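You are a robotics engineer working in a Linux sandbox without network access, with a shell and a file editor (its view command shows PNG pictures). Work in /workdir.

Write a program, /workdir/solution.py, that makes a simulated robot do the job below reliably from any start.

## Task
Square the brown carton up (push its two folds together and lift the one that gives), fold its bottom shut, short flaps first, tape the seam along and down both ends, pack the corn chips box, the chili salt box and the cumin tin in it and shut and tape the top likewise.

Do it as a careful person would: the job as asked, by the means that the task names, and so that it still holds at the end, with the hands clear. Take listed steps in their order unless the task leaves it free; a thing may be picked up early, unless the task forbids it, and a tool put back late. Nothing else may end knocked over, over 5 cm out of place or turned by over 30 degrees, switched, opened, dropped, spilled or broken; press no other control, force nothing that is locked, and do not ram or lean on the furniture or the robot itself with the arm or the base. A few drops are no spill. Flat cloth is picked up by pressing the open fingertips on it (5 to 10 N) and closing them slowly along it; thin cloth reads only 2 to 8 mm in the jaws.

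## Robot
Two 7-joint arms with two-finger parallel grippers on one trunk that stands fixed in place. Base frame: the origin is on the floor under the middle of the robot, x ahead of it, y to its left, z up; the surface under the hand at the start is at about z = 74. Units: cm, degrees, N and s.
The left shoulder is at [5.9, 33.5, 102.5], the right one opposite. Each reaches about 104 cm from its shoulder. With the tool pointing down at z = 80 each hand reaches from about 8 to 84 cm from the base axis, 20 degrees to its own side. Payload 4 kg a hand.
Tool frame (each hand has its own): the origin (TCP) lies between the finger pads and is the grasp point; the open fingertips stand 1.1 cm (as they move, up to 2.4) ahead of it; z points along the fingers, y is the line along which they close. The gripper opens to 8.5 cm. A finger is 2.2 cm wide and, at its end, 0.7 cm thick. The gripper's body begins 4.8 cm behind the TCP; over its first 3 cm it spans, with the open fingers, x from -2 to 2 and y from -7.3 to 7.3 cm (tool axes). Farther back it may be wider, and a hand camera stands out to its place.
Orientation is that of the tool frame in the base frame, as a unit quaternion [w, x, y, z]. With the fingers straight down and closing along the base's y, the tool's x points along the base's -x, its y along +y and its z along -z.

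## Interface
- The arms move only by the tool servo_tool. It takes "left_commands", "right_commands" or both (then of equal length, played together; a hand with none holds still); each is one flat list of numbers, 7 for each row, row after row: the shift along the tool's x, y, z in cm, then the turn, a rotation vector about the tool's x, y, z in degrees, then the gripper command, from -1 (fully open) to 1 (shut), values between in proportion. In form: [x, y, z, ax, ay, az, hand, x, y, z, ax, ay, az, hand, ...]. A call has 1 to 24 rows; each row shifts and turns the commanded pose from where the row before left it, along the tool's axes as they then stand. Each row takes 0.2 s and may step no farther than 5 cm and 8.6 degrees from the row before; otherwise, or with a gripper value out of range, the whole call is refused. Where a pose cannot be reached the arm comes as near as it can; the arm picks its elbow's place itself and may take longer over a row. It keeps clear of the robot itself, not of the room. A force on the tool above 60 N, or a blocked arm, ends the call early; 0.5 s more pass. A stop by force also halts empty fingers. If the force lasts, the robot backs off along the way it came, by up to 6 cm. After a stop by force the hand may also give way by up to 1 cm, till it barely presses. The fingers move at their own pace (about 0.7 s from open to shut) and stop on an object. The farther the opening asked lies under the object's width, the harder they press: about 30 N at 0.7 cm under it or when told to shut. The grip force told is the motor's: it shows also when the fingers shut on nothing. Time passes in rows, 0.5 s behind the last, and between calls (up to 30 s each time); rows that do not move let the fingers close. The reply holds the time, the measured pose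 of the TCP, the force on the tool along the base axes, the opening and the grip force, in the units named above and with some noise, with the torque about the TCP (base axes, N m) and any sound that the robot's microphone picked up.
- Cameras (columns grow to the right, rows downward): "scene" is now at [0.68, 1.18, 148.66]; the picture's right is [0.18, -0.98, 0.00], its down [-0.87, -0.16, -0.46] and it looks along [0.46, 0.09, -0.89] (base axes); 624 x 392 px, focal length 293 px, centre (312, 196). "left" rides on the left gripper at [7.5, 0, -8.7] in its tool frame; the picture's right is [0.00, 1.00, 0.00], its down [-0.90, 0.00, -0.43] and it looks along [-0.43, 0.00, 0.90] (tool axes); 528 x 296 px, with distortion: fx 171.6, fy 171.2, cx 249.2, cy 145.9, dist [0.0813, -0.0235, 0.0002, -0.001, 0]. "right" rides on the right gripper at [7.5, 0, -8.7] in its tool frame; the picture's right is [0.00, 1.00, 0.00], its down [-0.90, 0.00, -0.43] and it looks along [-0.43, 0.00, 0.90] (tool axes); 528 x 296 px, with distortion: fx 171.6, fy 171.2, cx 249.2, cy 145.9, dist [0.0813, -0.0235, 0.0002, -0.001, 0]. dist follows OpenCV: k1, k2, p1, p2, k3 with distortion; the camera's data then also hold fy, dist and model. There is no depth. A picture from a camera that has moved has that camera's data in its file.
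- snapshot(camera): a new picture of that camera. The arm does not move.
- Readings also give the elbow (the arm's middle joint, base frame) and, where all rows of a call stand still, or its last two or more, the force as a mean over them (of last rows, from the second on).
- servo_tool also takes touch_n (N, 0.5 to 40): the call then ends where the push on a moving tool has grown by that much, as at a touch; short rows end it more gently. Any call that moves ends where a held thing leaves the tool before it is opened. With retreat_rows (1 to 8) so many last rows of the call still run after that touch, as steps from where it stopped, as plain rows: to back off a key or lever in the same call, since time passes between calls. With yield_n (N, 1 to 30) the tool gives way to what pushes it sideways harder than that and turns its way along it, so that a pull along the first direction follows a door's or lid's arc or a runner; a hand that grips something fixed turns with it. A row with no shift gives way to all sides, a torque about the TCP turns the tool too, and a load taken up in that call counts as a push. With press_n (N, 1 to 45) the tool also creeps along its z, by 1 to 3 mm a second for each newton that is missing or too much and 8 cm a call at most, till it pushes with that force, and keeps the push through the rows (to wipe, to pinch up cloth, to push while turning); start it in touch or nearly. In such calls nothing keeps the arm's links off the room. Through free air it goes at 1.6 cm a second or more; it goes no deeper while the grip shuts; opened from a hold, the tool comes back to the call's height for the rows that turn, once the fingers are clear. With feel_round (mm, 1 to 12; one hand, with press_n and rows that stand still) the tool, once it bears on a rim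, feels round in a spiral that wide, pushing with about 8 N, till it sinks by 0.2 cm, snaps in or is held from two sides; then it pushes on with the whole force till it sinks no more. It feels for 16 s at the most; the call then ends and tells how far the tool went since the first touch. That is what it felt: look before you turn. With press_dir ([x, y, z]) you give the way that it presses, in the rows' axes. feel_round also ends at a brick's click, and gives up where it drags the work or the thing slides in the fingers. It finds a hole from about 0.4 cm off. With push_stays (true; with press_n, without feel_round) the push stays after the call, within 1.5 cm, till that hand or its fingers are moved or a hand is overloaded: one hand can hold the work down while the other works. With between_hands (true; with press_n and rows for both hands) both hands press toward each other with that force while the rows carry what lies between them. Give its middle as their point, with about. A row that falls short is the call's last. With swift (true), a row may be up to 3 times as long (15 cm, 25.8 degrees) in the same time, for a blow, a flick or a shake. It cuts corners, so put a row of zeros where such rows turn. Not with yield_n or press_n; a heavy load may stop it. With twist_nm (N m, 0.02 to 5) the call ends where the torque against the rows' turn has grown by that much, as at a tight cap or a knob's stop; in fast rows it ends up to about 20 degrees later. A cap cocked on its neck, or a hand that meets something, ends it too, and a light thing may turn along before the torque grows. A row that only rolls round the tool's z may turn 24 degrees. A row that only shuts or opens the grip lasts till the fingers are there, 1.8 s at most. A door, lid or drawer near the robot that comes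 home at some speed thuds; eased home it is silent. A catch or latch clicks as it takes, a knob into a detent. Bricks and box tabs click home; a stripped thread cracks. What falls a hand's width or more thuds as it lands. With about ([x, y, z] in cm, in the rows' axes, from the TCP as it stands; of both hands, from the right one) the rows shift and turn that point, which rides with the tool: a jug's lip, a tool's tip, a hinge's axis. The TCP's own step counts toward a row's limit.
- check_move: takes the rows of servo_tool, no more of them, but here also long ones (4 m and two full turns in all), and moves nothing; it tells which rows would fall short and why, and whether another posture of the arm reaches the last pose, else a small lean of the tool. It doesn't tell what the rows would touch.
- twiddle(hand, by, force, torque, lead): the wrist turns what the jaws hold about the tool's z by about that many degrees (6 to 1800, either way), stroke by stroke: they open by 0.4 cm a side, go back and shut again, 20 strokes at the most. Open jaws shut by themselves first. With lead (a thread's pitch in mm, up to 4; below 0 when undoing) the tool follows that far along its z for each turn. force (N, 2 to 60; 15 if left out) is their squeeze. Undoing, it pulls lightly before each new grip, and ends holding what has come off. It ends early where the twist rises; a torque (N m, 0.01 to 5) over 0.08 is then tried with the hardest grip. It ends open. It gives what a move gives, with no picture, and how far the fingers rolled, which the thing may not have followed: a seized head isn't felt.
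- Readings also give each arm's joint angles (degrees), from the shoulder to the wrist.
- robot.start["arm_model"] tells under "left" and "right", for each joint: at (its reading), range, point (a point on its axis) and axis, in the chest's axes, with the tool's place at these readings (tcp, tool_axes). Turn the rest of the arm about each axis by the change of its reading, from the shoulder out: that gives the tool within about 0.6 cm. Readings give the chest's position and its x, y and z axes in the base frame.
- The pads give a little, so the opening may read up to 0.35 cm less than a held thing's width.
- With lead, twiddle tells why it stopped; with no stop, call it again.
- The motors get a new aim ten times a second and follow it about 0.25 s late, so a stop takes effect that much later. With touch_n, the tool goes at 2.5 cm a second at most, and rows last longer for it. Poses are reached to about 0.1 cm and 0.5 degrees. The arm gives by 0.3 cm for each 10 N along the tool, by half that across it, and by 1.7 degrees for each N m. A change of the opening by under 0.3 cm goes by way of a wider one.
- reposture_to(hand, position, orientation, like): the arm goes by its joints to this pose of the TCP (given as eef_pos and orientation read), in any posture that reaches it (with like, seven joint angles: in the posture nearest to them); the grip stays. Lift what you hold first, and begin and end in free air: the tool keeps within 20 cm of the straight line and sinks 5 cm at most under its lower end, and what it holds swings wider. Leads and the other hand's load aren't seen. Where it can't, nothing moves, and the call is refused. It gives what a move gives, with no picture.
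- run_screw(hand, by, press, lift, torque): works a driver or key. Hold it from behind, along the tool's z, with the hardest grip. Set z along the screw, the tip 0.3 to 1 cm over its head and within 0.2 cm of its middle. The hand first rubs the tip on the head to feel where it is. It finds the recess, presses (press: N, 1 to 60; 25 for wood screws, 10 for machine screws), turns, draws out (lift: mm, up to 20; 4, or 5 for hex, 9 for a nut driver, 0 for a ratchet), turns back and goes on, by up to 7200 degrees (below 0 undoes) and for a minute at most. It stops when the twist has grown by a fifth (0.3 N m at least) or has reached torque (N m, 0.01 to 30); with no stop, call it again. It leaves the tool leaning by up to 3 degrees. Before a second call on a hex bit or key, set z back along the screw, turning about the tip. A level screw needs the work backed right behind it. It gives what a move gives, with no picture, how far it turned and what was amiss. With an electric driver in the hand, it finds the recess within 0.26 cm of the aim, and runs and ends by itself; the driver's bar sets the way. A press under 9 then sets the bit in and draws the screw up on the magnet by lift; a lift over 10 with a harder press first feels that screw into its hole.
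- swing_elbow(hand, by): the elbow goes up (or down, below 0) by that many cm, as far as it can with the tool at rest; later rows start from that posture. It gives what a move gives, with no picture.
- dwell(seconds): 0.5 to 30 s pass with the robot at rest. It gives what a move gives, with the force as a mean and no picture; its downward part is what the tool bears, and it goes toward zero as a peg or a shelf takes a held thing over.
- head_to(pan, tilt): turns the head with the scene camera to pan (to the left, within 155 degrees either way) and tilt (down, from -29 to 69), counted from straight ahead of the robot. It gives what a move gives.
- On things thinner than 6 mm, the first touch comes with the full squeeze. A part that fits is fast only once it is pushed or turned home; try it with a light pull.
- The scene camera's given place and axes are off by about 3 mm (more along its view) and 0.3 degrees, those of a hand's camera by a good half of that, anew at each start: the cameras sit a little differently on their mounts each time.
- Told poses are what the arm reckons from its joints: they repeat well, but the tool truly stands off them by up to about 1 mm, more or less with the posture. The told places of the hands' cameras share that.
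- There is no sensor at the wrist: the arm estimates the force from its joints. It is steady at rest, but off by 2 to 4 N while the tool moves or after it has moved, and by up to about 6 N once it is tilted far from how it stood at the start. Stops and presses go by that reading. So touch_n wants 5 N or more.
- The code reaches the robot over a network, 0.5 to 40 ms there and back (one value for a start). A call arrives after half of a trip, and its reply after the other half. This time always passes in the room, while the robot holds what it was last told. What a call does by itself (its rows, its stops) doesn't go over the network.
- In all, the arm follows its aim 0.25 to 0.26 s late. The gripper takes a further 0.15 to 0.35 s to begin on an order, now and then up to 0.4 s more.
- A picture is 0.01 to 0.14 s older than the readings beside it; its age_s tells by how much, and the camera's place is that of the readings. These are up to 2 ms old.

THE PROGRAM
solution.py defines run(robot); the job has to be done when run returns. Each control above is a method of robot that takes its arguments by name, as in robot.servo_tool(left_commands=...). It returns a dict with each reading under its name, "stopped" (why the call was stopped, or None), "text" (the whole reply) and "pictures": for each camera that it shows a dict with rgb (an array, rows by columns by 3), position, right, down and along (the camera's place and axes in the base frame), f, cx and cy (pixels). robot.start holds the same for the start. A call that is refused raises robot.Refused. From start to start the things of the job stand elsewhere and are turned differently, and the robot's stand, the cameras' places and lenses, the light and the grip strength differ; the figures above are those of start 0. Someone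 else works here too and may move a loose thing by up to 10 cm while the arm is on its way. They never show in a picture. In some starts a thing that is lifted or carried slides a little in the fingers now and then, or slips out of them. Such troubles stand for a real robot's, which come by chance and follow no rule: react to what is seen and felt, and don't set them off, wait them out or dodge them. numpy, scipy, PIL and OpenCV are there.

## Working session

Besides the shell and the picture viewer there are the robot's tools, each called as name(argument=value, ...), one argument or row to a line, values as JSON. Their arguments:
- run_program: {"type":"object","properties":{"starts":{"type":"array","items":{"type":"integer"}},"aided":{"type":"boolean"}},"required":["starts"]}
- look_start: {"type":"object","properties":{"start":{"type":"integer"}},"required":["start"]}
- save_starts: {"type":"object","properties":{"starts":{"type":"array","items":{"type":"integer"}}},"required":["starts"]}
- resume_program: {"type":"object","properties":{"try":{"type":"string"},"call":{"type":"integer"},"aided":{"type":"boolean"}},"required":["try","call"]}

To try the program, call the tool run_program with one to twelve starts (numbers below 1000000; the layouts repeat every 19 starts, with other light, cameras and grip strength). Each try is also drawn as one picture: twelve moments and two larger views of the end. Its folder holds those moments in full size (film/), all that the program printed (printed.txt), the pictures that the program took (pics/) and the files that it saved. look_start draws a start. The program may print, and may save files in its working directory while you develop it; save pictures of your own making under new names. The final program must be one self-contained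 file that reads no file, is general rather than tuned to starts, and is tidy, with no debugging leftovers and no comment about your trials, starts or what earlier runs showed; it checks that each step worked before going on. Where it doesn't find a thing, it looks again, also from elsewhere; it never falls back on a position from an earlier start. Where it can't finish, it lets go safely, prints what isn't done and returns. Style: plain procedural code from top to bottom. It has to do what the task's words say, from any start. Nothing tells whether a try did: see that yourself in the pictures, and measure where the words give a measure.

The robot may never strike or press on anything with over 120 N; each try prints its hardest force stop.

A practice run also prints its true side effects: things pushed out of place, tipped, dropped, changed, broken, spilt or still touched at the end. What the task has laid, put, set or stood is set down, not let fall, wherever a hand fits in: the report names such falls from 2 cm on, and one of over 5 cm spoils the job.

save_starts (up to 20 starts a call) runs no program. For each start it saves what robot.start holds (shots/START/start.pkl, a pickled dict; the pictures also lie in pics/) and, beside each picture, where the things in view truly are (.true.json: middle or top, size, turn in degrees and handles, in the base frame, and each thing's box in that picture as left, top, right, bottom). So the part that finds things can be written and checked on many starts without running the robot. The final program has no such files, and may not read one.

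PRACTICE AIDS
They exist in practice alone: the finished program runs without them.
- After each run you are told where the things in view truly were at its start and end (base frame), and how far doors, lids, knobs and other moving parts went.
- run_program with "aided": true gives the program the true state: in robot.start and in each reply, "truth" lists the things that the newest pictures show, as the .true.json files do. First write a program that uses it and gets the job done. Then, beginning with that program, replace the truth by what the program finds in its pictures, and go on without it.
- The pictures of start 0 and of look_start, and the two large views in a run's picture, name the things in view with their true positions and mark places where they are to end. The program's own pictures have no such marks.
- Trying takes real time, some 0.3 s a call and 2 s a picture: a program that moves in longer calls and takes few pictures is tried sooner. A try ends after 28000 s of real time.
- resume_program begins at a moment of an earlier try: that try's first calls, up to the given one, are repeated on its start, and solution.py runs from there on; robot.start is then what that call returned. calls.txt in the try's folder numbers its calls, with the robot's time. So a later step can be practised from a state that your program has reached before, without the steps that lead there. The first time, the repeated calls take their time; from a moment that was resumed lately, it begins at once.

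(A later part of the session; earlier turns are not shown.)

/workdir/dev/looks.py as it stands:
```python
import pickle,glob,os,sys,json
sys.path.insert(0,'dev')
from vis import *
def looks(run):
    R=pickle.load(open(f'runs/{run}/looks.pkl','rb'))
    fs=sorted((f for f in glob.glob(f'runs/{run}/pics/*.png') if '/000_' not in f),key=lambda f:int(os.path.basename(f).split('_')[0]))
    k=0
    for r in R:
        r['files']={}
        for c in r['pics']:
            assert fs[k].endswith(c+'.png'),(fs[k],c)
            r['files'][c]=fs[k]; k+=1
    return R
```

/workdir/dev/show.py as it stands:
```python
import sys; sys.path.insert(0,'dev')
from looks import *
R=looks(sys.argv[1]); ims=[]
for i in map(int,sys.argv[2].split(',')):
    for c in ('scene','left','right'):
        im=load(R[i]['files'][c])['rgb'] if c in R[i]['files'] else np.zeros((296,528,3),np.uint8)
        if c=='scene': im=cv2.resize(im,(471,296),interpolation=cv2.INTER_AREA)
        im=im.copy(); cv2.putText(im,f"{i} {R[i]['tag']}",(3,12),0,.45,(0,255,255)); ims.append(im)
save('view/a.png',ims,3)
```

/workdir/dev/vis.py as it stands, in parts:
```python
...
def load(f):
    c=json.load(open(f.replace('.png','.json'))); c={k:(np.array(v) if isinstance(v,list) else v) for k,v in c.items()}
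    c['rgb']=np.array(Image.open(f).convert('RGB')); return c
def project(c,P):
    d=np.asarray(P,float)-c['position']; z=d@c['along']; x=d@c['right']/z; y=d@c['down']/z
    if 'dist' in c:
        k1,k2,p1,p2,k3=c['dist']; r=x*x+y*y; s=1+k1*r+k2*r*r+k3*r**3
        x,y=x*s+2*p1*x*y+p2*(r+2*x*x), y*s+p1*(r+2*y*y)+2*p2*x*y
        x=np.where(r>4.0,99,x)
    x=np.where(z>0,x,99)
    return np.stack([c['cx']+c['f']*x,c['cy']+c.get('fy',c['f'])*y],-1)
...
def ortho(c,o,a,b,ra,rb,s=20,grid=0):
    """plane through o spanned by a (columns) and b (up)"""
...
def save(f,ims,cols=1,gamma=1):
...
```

View /workdir/view/a.png

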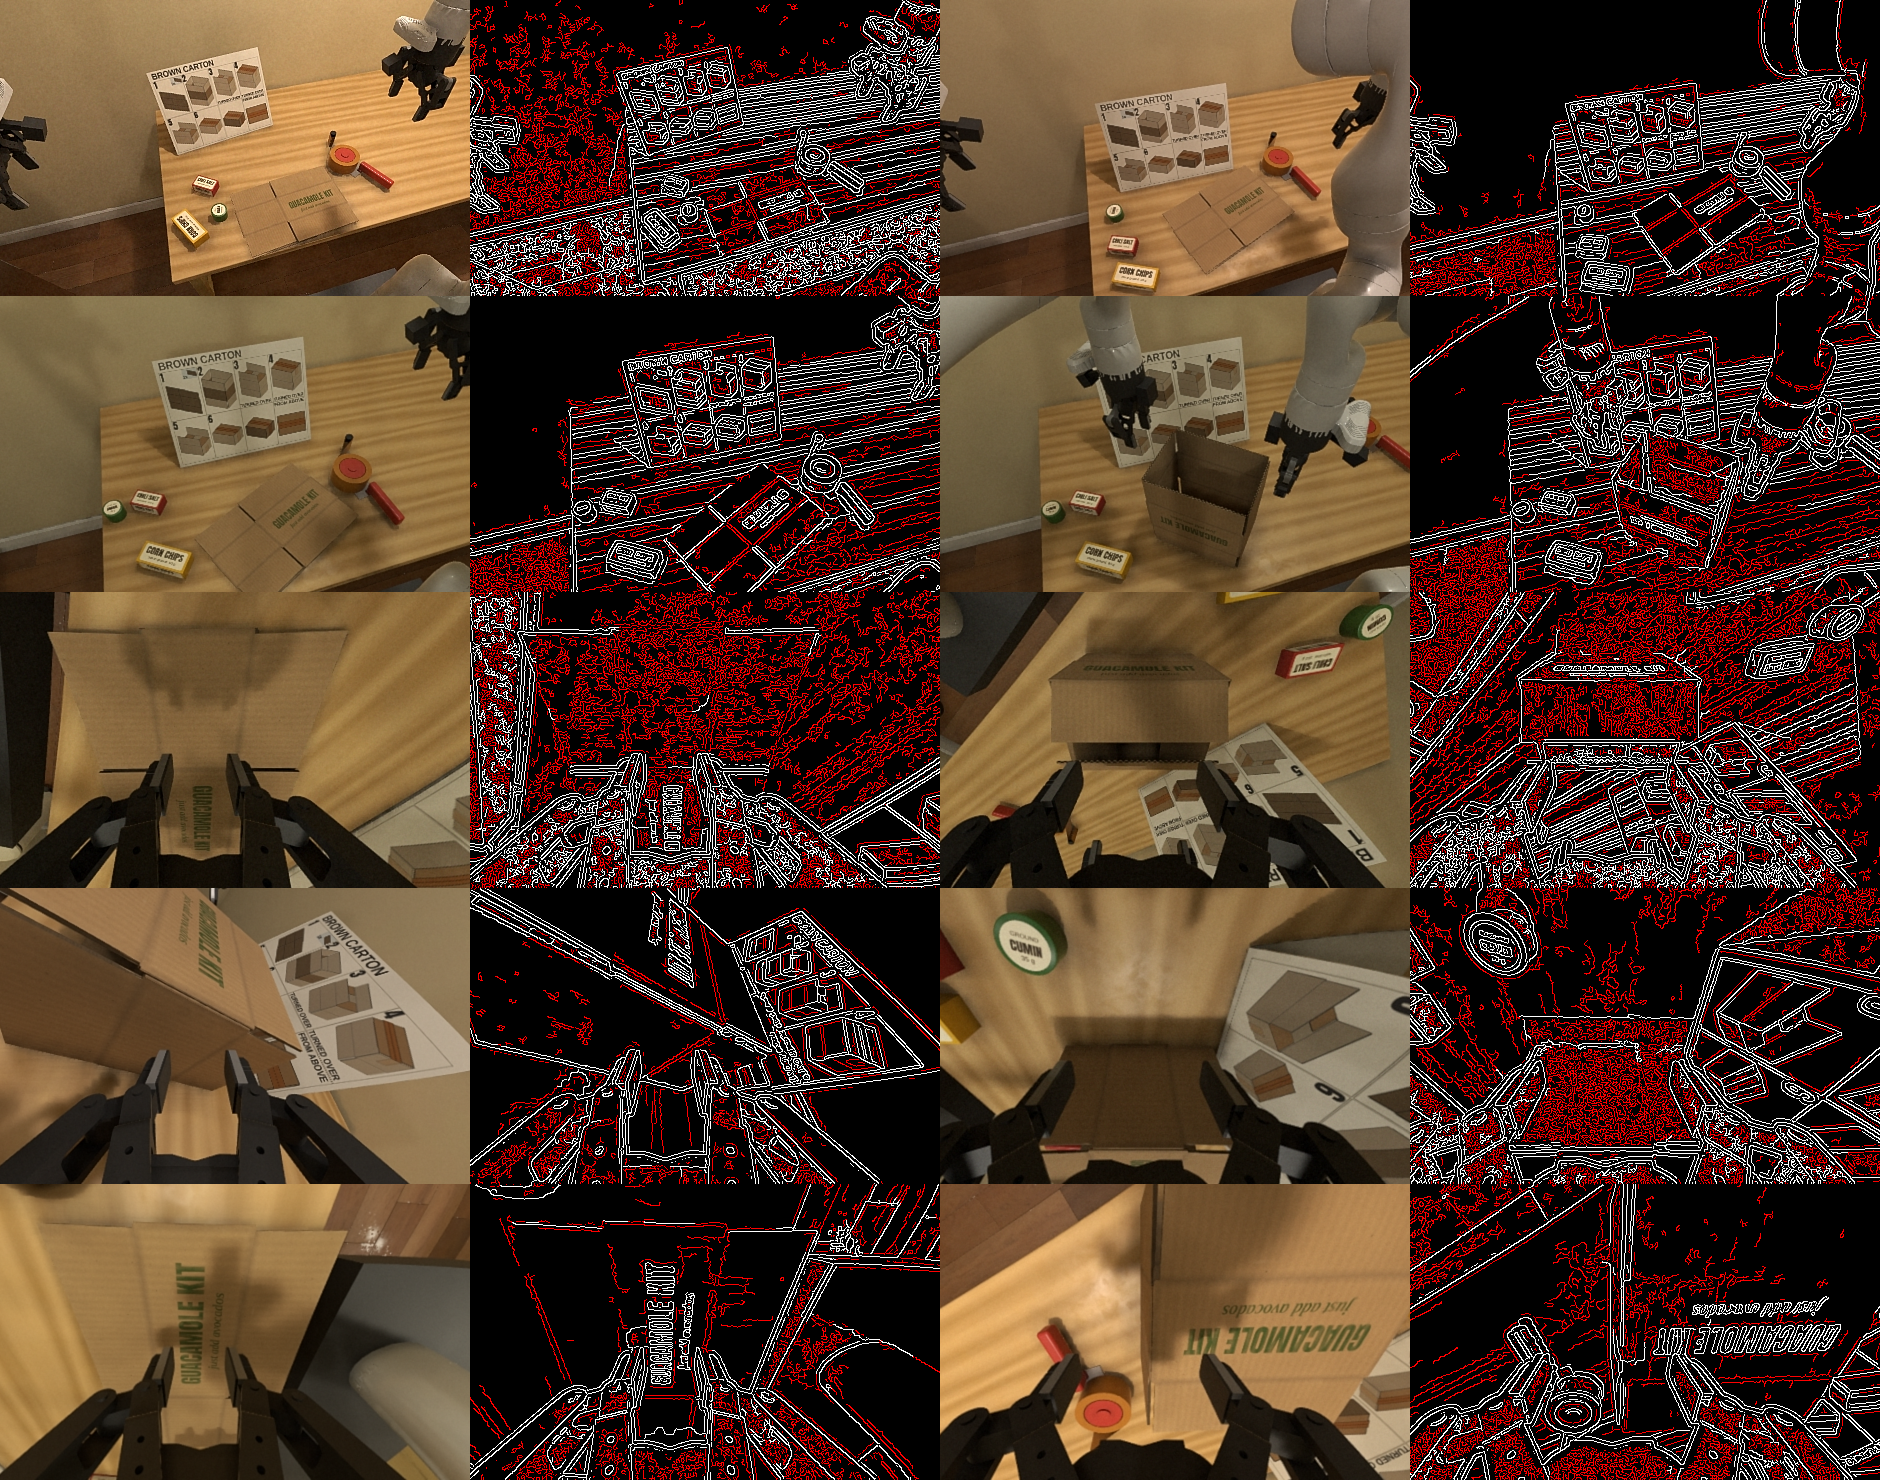

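```bash
cd /workdir; cat >> dev/looks.py <<'E'
def fr(x,y,yaw):
    c,s=np.cos(np.radians(yaw)),np.sin(np.radians(yaw)); return np.array([x,y,74.]),np.array([c,s,0]),np.array([-s,c,0])
Zv=np.array([0,0,1.])
E
python3 - <<'E'
import sys; sys.path.insert(0,'dev')
from looks import *
ims=[]
for s,i,c in ((30,4,'left'),(30,4,'right'),(30,6,'right'),(25,0,'scene')):
    R=looks(f'051_start{s}'); t=R[i]['truth']['brown carton']; print(t)
    o,a,b=fr(*t['centre'][:2],t['yaw'])
    ims.append(ortho(load(R[i]['files'][c]),o+Zv*1.2,a,b,(-14,29),(-15,15),20,2))
save('view/a.png',ims,2)
E
```

```text
{'name': 'brown carton', 'centre': [36.0, -11.1, 74.2], 'size': [22.0, 10.1, 0.4], 'yaw': -64.0, 'tilt': 0, 'foot_top_z': [74.0, 74.3]}
{'name': 'brown carton', 'centre': [36.0, -11.1, 74.2], 'size': [22.0, 10.1, 0.4], 'yaw': -64.0, 'tilt': 0, 'foot_top_z': [74.0, 74.3]}
{'name': 'brown carton', 'centre': [39.0, -12.2, 74.2], 'size': [22.0, 10.1, 0.4], 'yaw': -86.0, 'tilt': 0, 'foot_top_z': [74.0, 74.3]}
{'name': 'brown carton', 'centre': [40.3, -16.0, 74.2], 'size': [22.0, 10.1, 0.4], 'yaw': -72.0, 'tilt': 0, 'foot_top_z': [74.0, 74.3]}
```

View /workdir/view/a.png

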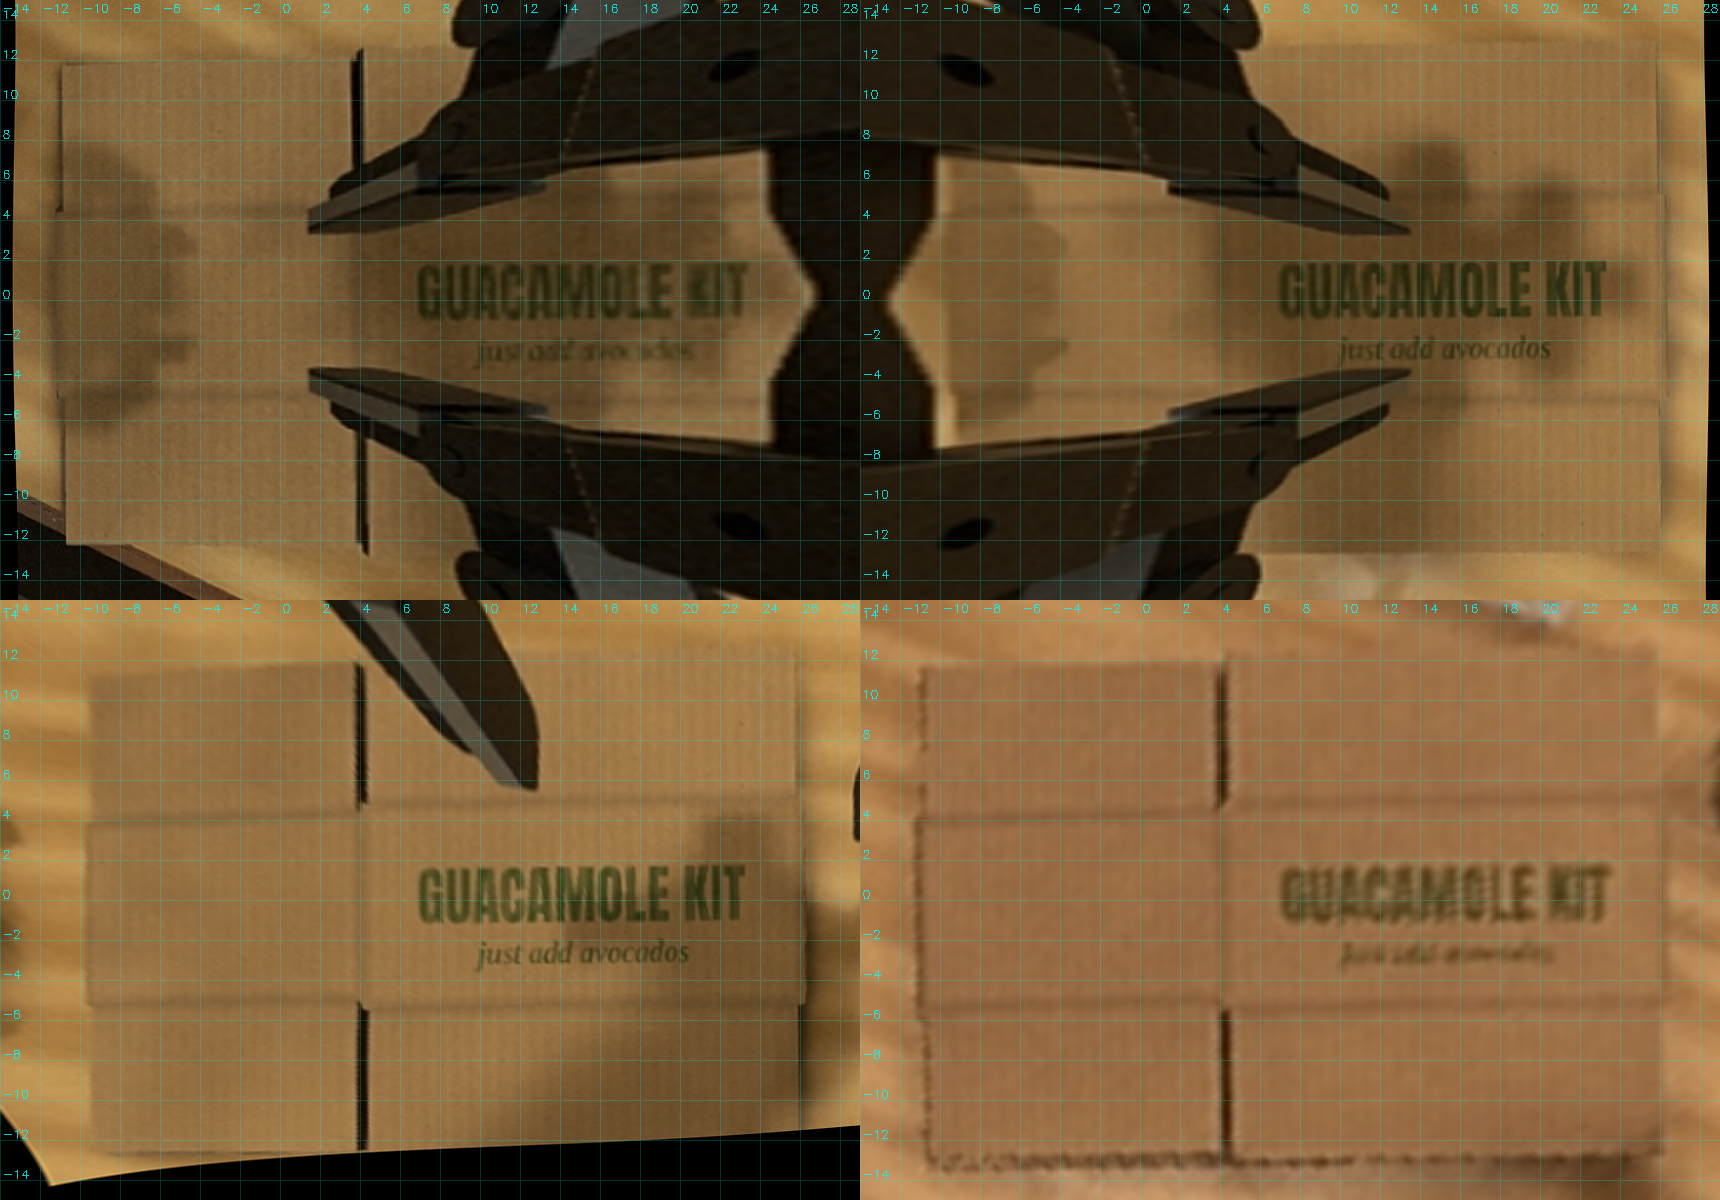

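```bash
cd /workdir; python3 dev/show.py 051_start30 32,33,35,37,38,43; python3 - <<'E'
import sys; sys.path.insert(0,'dev')
from looks import *
ims=[]
R=looks('051_start30')
for i,c,n,z in ((33,'left','corn chips box',4),(35,'left','chili salt box',3.6),(37,'left','cumin tin',3.8),(1,'right','red tape gun',5.6)):
    t=R[i]['truth'][n]; print(t)
    o,a,b=fr(*t['centre'][:2],t['yaw'])
    ims.append(ortho(load(R[i]['files'][c]),o+Zv*z,a,b,(-8,8) if z<5 else (-17,17),(-6,6) if z<5 else (-8,8),25 if z<5 else 19,1 if z<5 else 2))
print(R[0]['truth']['carton leaflet'])
save('view/b.png',ims,2)
E
```

```text
{'name': 'corn chips box', 'centre': [37.9, 11.5, 76.0], 'size': [12.0, 5.5, 4.0], 'yaw': -123.0, 'tilt': 0, 'foot_top_z': [74.0, 78.0]}
{'name': 'chili salt box', 'centre': [56.2, 13.9, 75.8], 'size': [8.0, 4.8, 3.6], 'yaw': -120.0, 'tilt': 0, 'foot_top_z': [74.0, 77.6]}
{'name': 'cumin tin', 'centre': [55.8, 22.9, 75.9], 'size': [5.2, 5.2, 3.8], 'yaw': -86.0, 'tilt': 0, 'foot_top_z': [74.0, 77.8]}
{'name': 'red tape gun', 'centre': [45.1, -44.3, 76.9], 'size': [30.7, 12.5, 5.8], 'yaw': 8.0, 'tilt': 0, 'foot_top_z': [74.0, 79.8], 'handles': [[36.1, -47.4, 76.9]]}Traceback (most recent call last):
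  File "<stdin>", line 9, in <module>
KeyError: 'carton leaflet'
```

View /workdir/view/a.png

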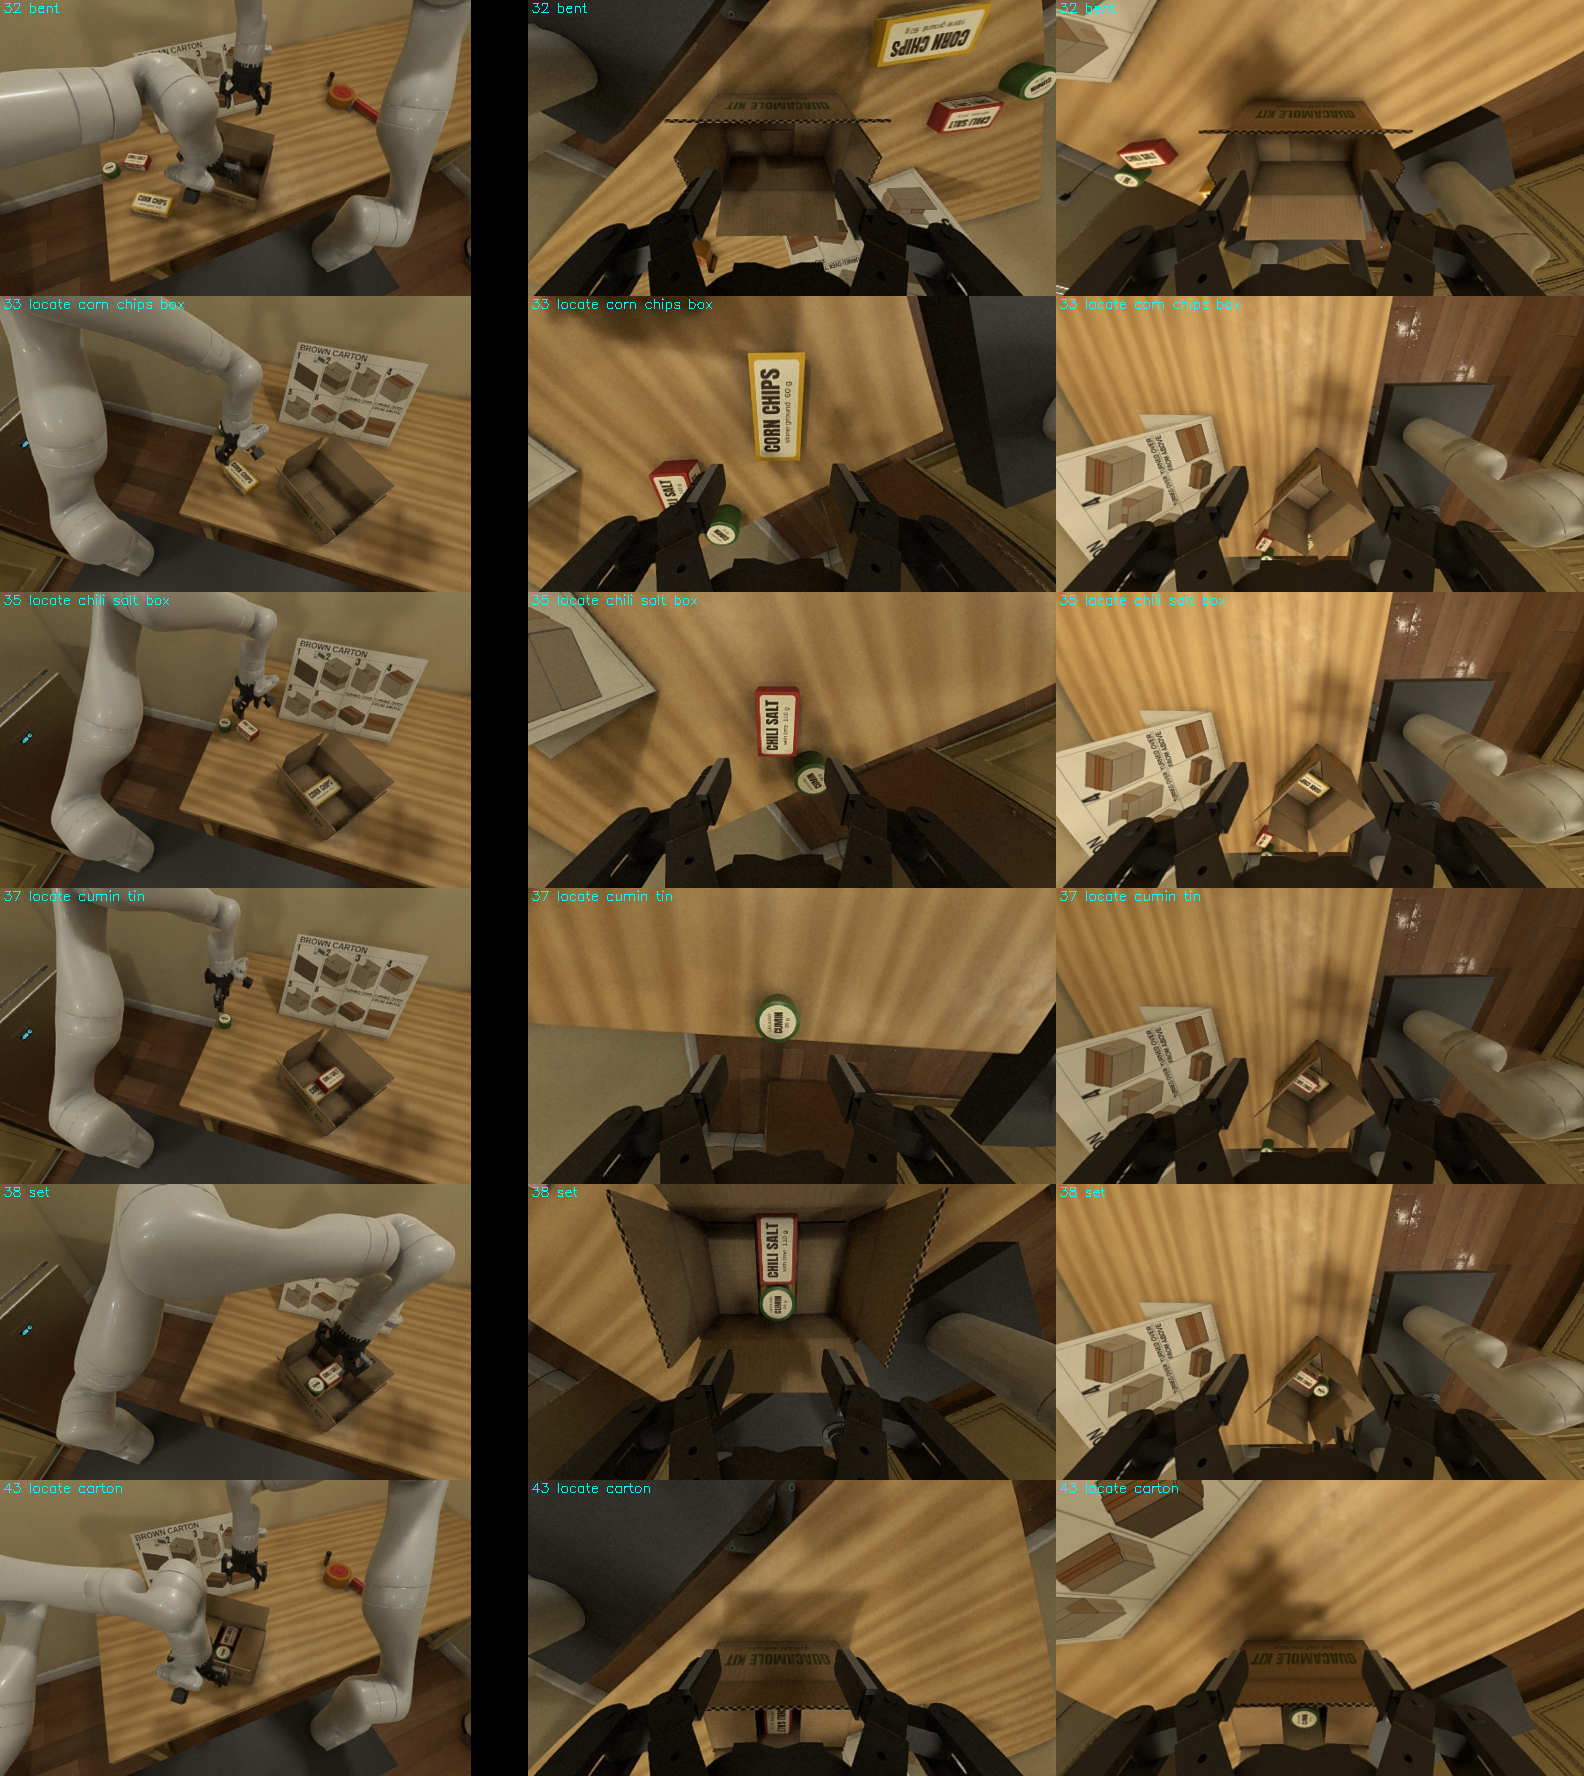

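View /workdir/view/b.png

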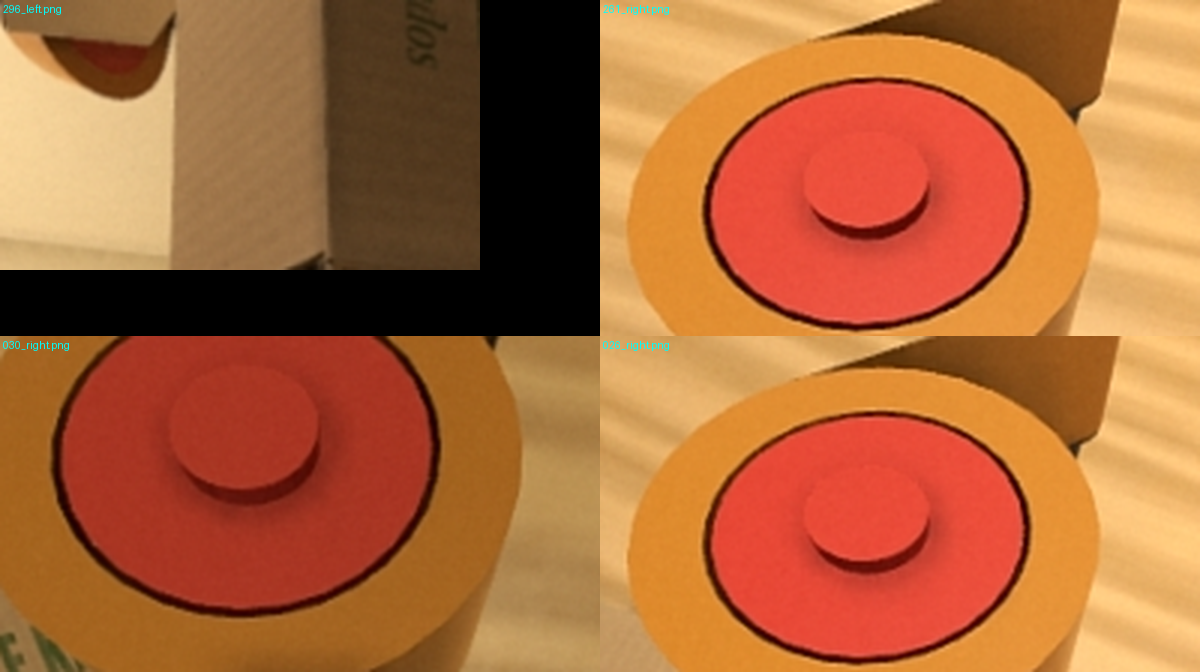

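```bash
cd /workdir; python3 - <<'E'
import sys; sys.path.insert(0,'dev')
from looks import *
ims=[]
R=looks('051_start30')
for i,c,n,z in ((33,'left','corn chips box',4),(35,'left','chili salt box',3.6),(37,'left','cumin tin',3.8),(1,'right','red tape gun',5.5)):
    t=R[i]['truth'][n]
    o,a,b=fr(*t['centre'][:2],t['yaw'])
    ims.append(ortho(load(R[i]['files'][c]),o+Zv*z,a,b,(-8,8) if z<5 else (-17,17),(-6,6) if z<5 else (-8,8),28 if z<5 else 19,1 if z<5 else 2))
r=[r for r in R if 'carton leaflet' in r['truth']][0]; t=r['truth']['carton leaflet']; print(t)
o,a,b=fr(*t['centre'][:2],t['yaw']); up=(b*13.4+Zv*26.5)/29.7
ims.append(ortho(load(R[0]['files']['scene']),o-9.65*b,a,up,(-25,25),(-3,33),10,5))
t=R[0]['truth']['red tape gun'];o,a,b=fr(*t['centre'][:2],t['yaw'])
ims.append(ortho(load(R[0]['files']['scene']),o+Zv*4.4,a,b,(-17,17),(-8,8),19,2))
save('view/b.png',ims,2)
E
```

```text
{'name': 'carton leaflet', 'centre': [76.5, -17.3, 87.3], 'size': [42.0, 19.3, 26.5], 'yaw': -90.0, 'tilt': 0, 'foot_top_z': [74.0, 100.5]}
```

View /workdir/view/b.png

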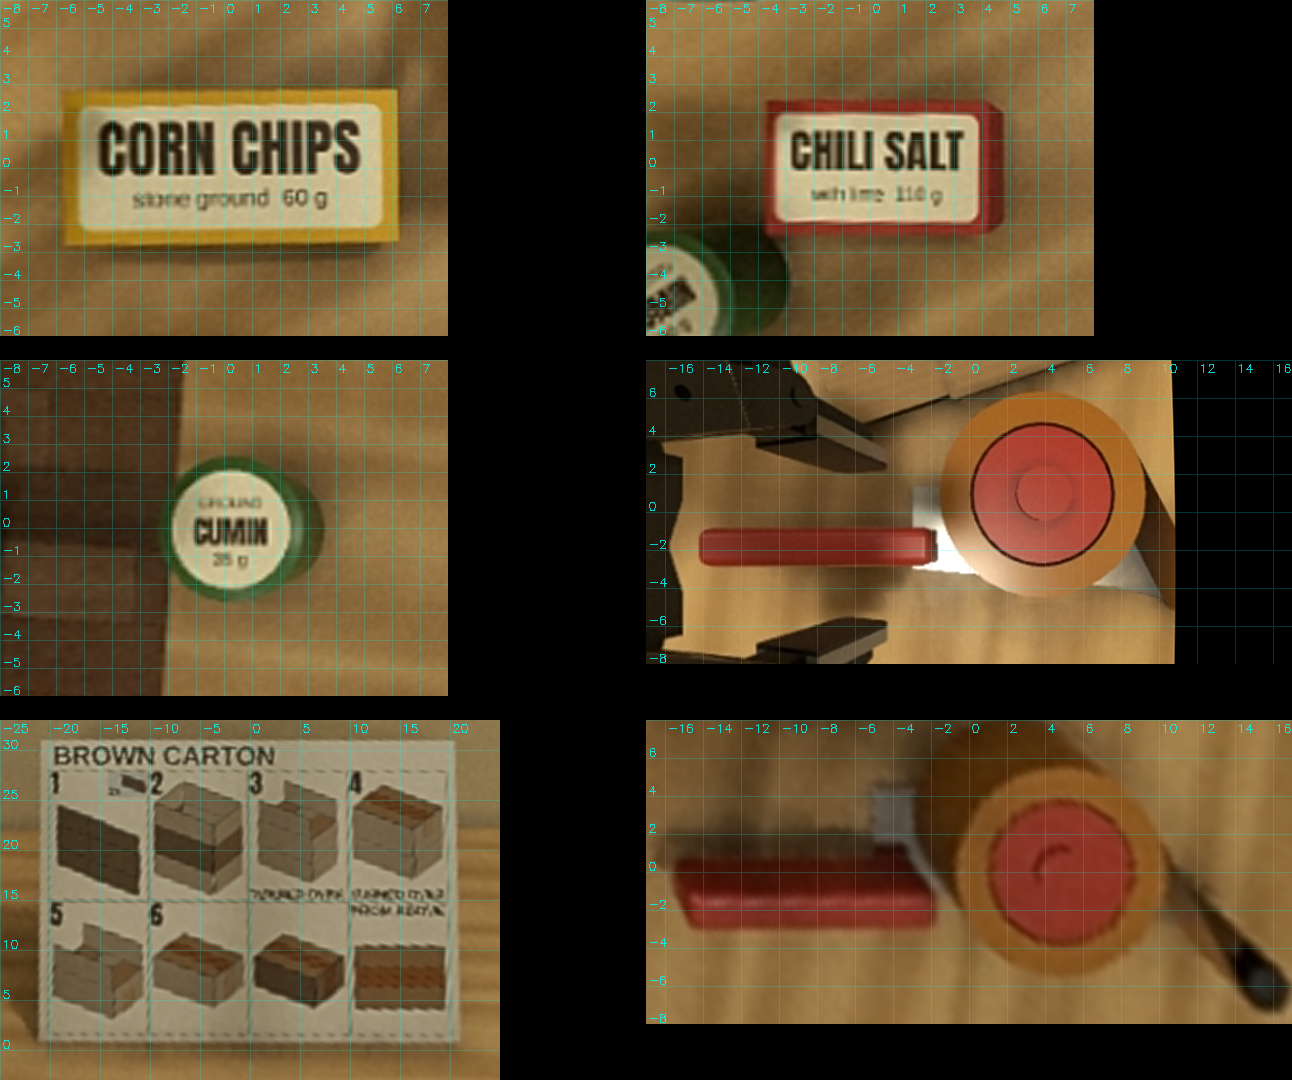

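```bash
cd /workdir; python3 - <<'E'
import sys; sys.path.insert(0,'dev')
from looks import *
np.set_printoptions(precision=2,suppress=True,linewidth=200)
out={}
def samp(c,P):
    uv=project(c,P); h,w=c['rgb'].shape[:2]; ok=(uv[:,0]>2)&(uv[:,0]<w-2)&(uv[:,1]>2)&(uv[:,1]<h-2)
    if ok.sum()<len(P)*.6: return None
    L=np.log(cv2.GaussianBlur(c['rgb'].astype(np.float32),(0,0),.5)+8)[np.round(uv[ok,1]).astype(int),np.round(uv[ok,0]).astype(int)]
    return np.median(np.c_[L[:,0]-L[:,1],L[:,1]-L[:,2],L.mean(1)],0)
ring=lambda r:[(r*np.cos(a),r*np.sin(a)) for a in np.arange(0,6.28,.3)]
rect=lambda a,b:[(x,s*b) for x in np.linspace(-a,a,9) for s in(-1,1)]+[(s*a,y) for y in np.linspace(-b,b,4) for s in (-1,1)]
spec={'card':('brown carton',1.2,rect(6,9)),'hub':('red tape gun',5.5,np.add(ring(2.6),(3.6,1))),'roll':('red tape gun',5.5,np.add(ring(4.6),(3.6,1))),
'yellow':('corn chips box',4,rect(5.7,2.5)),'red':('chili salt box',3.6,rect(3.8,2.2)),'green':('cumin tin',3.8,ring(2.35)),'label':('corn chips box',4,rect(5,1.9)),'print':('brown carton',1.3,np.add(rect(7,.7),(15,.4)))}
for s in range(19):
    T={}
    for f in glob.glob(f'shots/{s}/pics/*.true.json'):
        for t in json.load(open(f))['things']: T[t['name']]=t
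    for cam in ('scene','left','right'):
        c=load(f'shots/{s}/pics/000_{cam}.png'); seen={t['name'] for t in json.load(open(f'shots/{s}/pics/000_{cam}.true.json'))['things']}
        L=np.log(c['rgb'].astype(np.float32)+8); a,b,l=L[...,0]-L[...,1],L[...,1]-L[...,2],L.mean(2)
        m=(l>np.percentile(l,50))&(b>.3); ref=np.array([np.median(a[m]),np.median(b[m]),np.median(l[m])])
        out.setdefault(('ref',cam),[]).append(ref)
        for k,(n,z,P) in spec.items():
            if n in seen:
                o,u,v=fr(*T[n]['centre'][:2],T[n]['yaw']); P=np.array(P); r=samp(c,o+Zv*z+P[:,:1]*u+P[:,1:]*v)
                if r is not None and r[2]>3.6: out.setdefault((k,cam=='scene'),[]).append(r)
for k,v in sorted(out.items(),key=str): v=np.array(v); print(k,len(v),'min',v.min(0),'med',np.median(v,0),'max',v.max(0))
E
```

```text
('card', False) 19 min [0.2  0.36 4.26] med [0.26 0.44 4.59] max [0.28 0.51 4.94]
('card', True) 19 min [0.17 0.41 4.29] med [0.27 0.45 4.57] max [0.32 0.51 4.94]
('green', False) 38 min [-0.18  0.24  4.16] med [-0.01  0.5   4.6 ] max [0.2  0.65 5.05]
('green', True) 19 min [-0.01  0.4   4.05] med [0.06 0.46 4.65] max [0.13 0.67 4.91]
('hub', False) 18 min [0.41 0.04 4.29] med [0.92 0.22 4.56] max [1.   0.28 5.09]
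('hub', True) 18 min [0.8  0.21 4.33] med [0.94 0.26 4.55] max [1.   0.41 4.74]
('label', False) 19 min [0.04 0.19 4.88] med [0.1  0.27 5.25] max [0.15 0.41 5.43]
('label', True) 19 min [0.02 0.24 4.64] med [0.1  0.31 5.25] max [0.19 0.49 5.44]
('print', False) 29 min [0.06 0.45 4.19] med [0.13 0.55 4.37] max [0.18 0.63 4.68]
('print', True) 19 min [0.04 0.45 4.28] med [0.17 0.54 4.43] max [0.25 0.63 4.66]
('red', False) 34 min [0.27 0.26 4.19] med [0.58 0.34 4.51] max [0.86 0.48 4.95]
('red', True) 19 min [0.19 0.24 4.07] med [0.41 0.41 4.58] max [0.65 0.49 5.03]
('ref', 'left') 19 min [0.2  0.38 4.56] med [0.24 0.44 4.73] max [0.28 0.47 4.94]
('ref', 'right') 19 min [0.2  0.42 4.62] med [0.25 0.49 4.87] max [0.29 0.53 5.05]
('ref', 'scene') 19 min [0.14 0.39 4.68] med [0.23 0.43 4.89] max [0.26 0.49 5.12]
('roll', False) 18 min [0.24 0.26 4.4 ] med [0.43 0.83 4.65] max [0.49 0.93 5.09]
('roll', True) 18 min [0.33 0.66 4.33] med [0.44 0.78 4.7 ] max [0.51 0.85 4.89]
('yellow', False) 19 min [0.19 0.42 4.46] med [0.26 0.87 4.77] max [0.34 1.39 5.04]
('yellow', True) 19 min [0.15 0.64 4.51] med [0.25 0.75 4.85] max [0.31 0.88 5.04]
```

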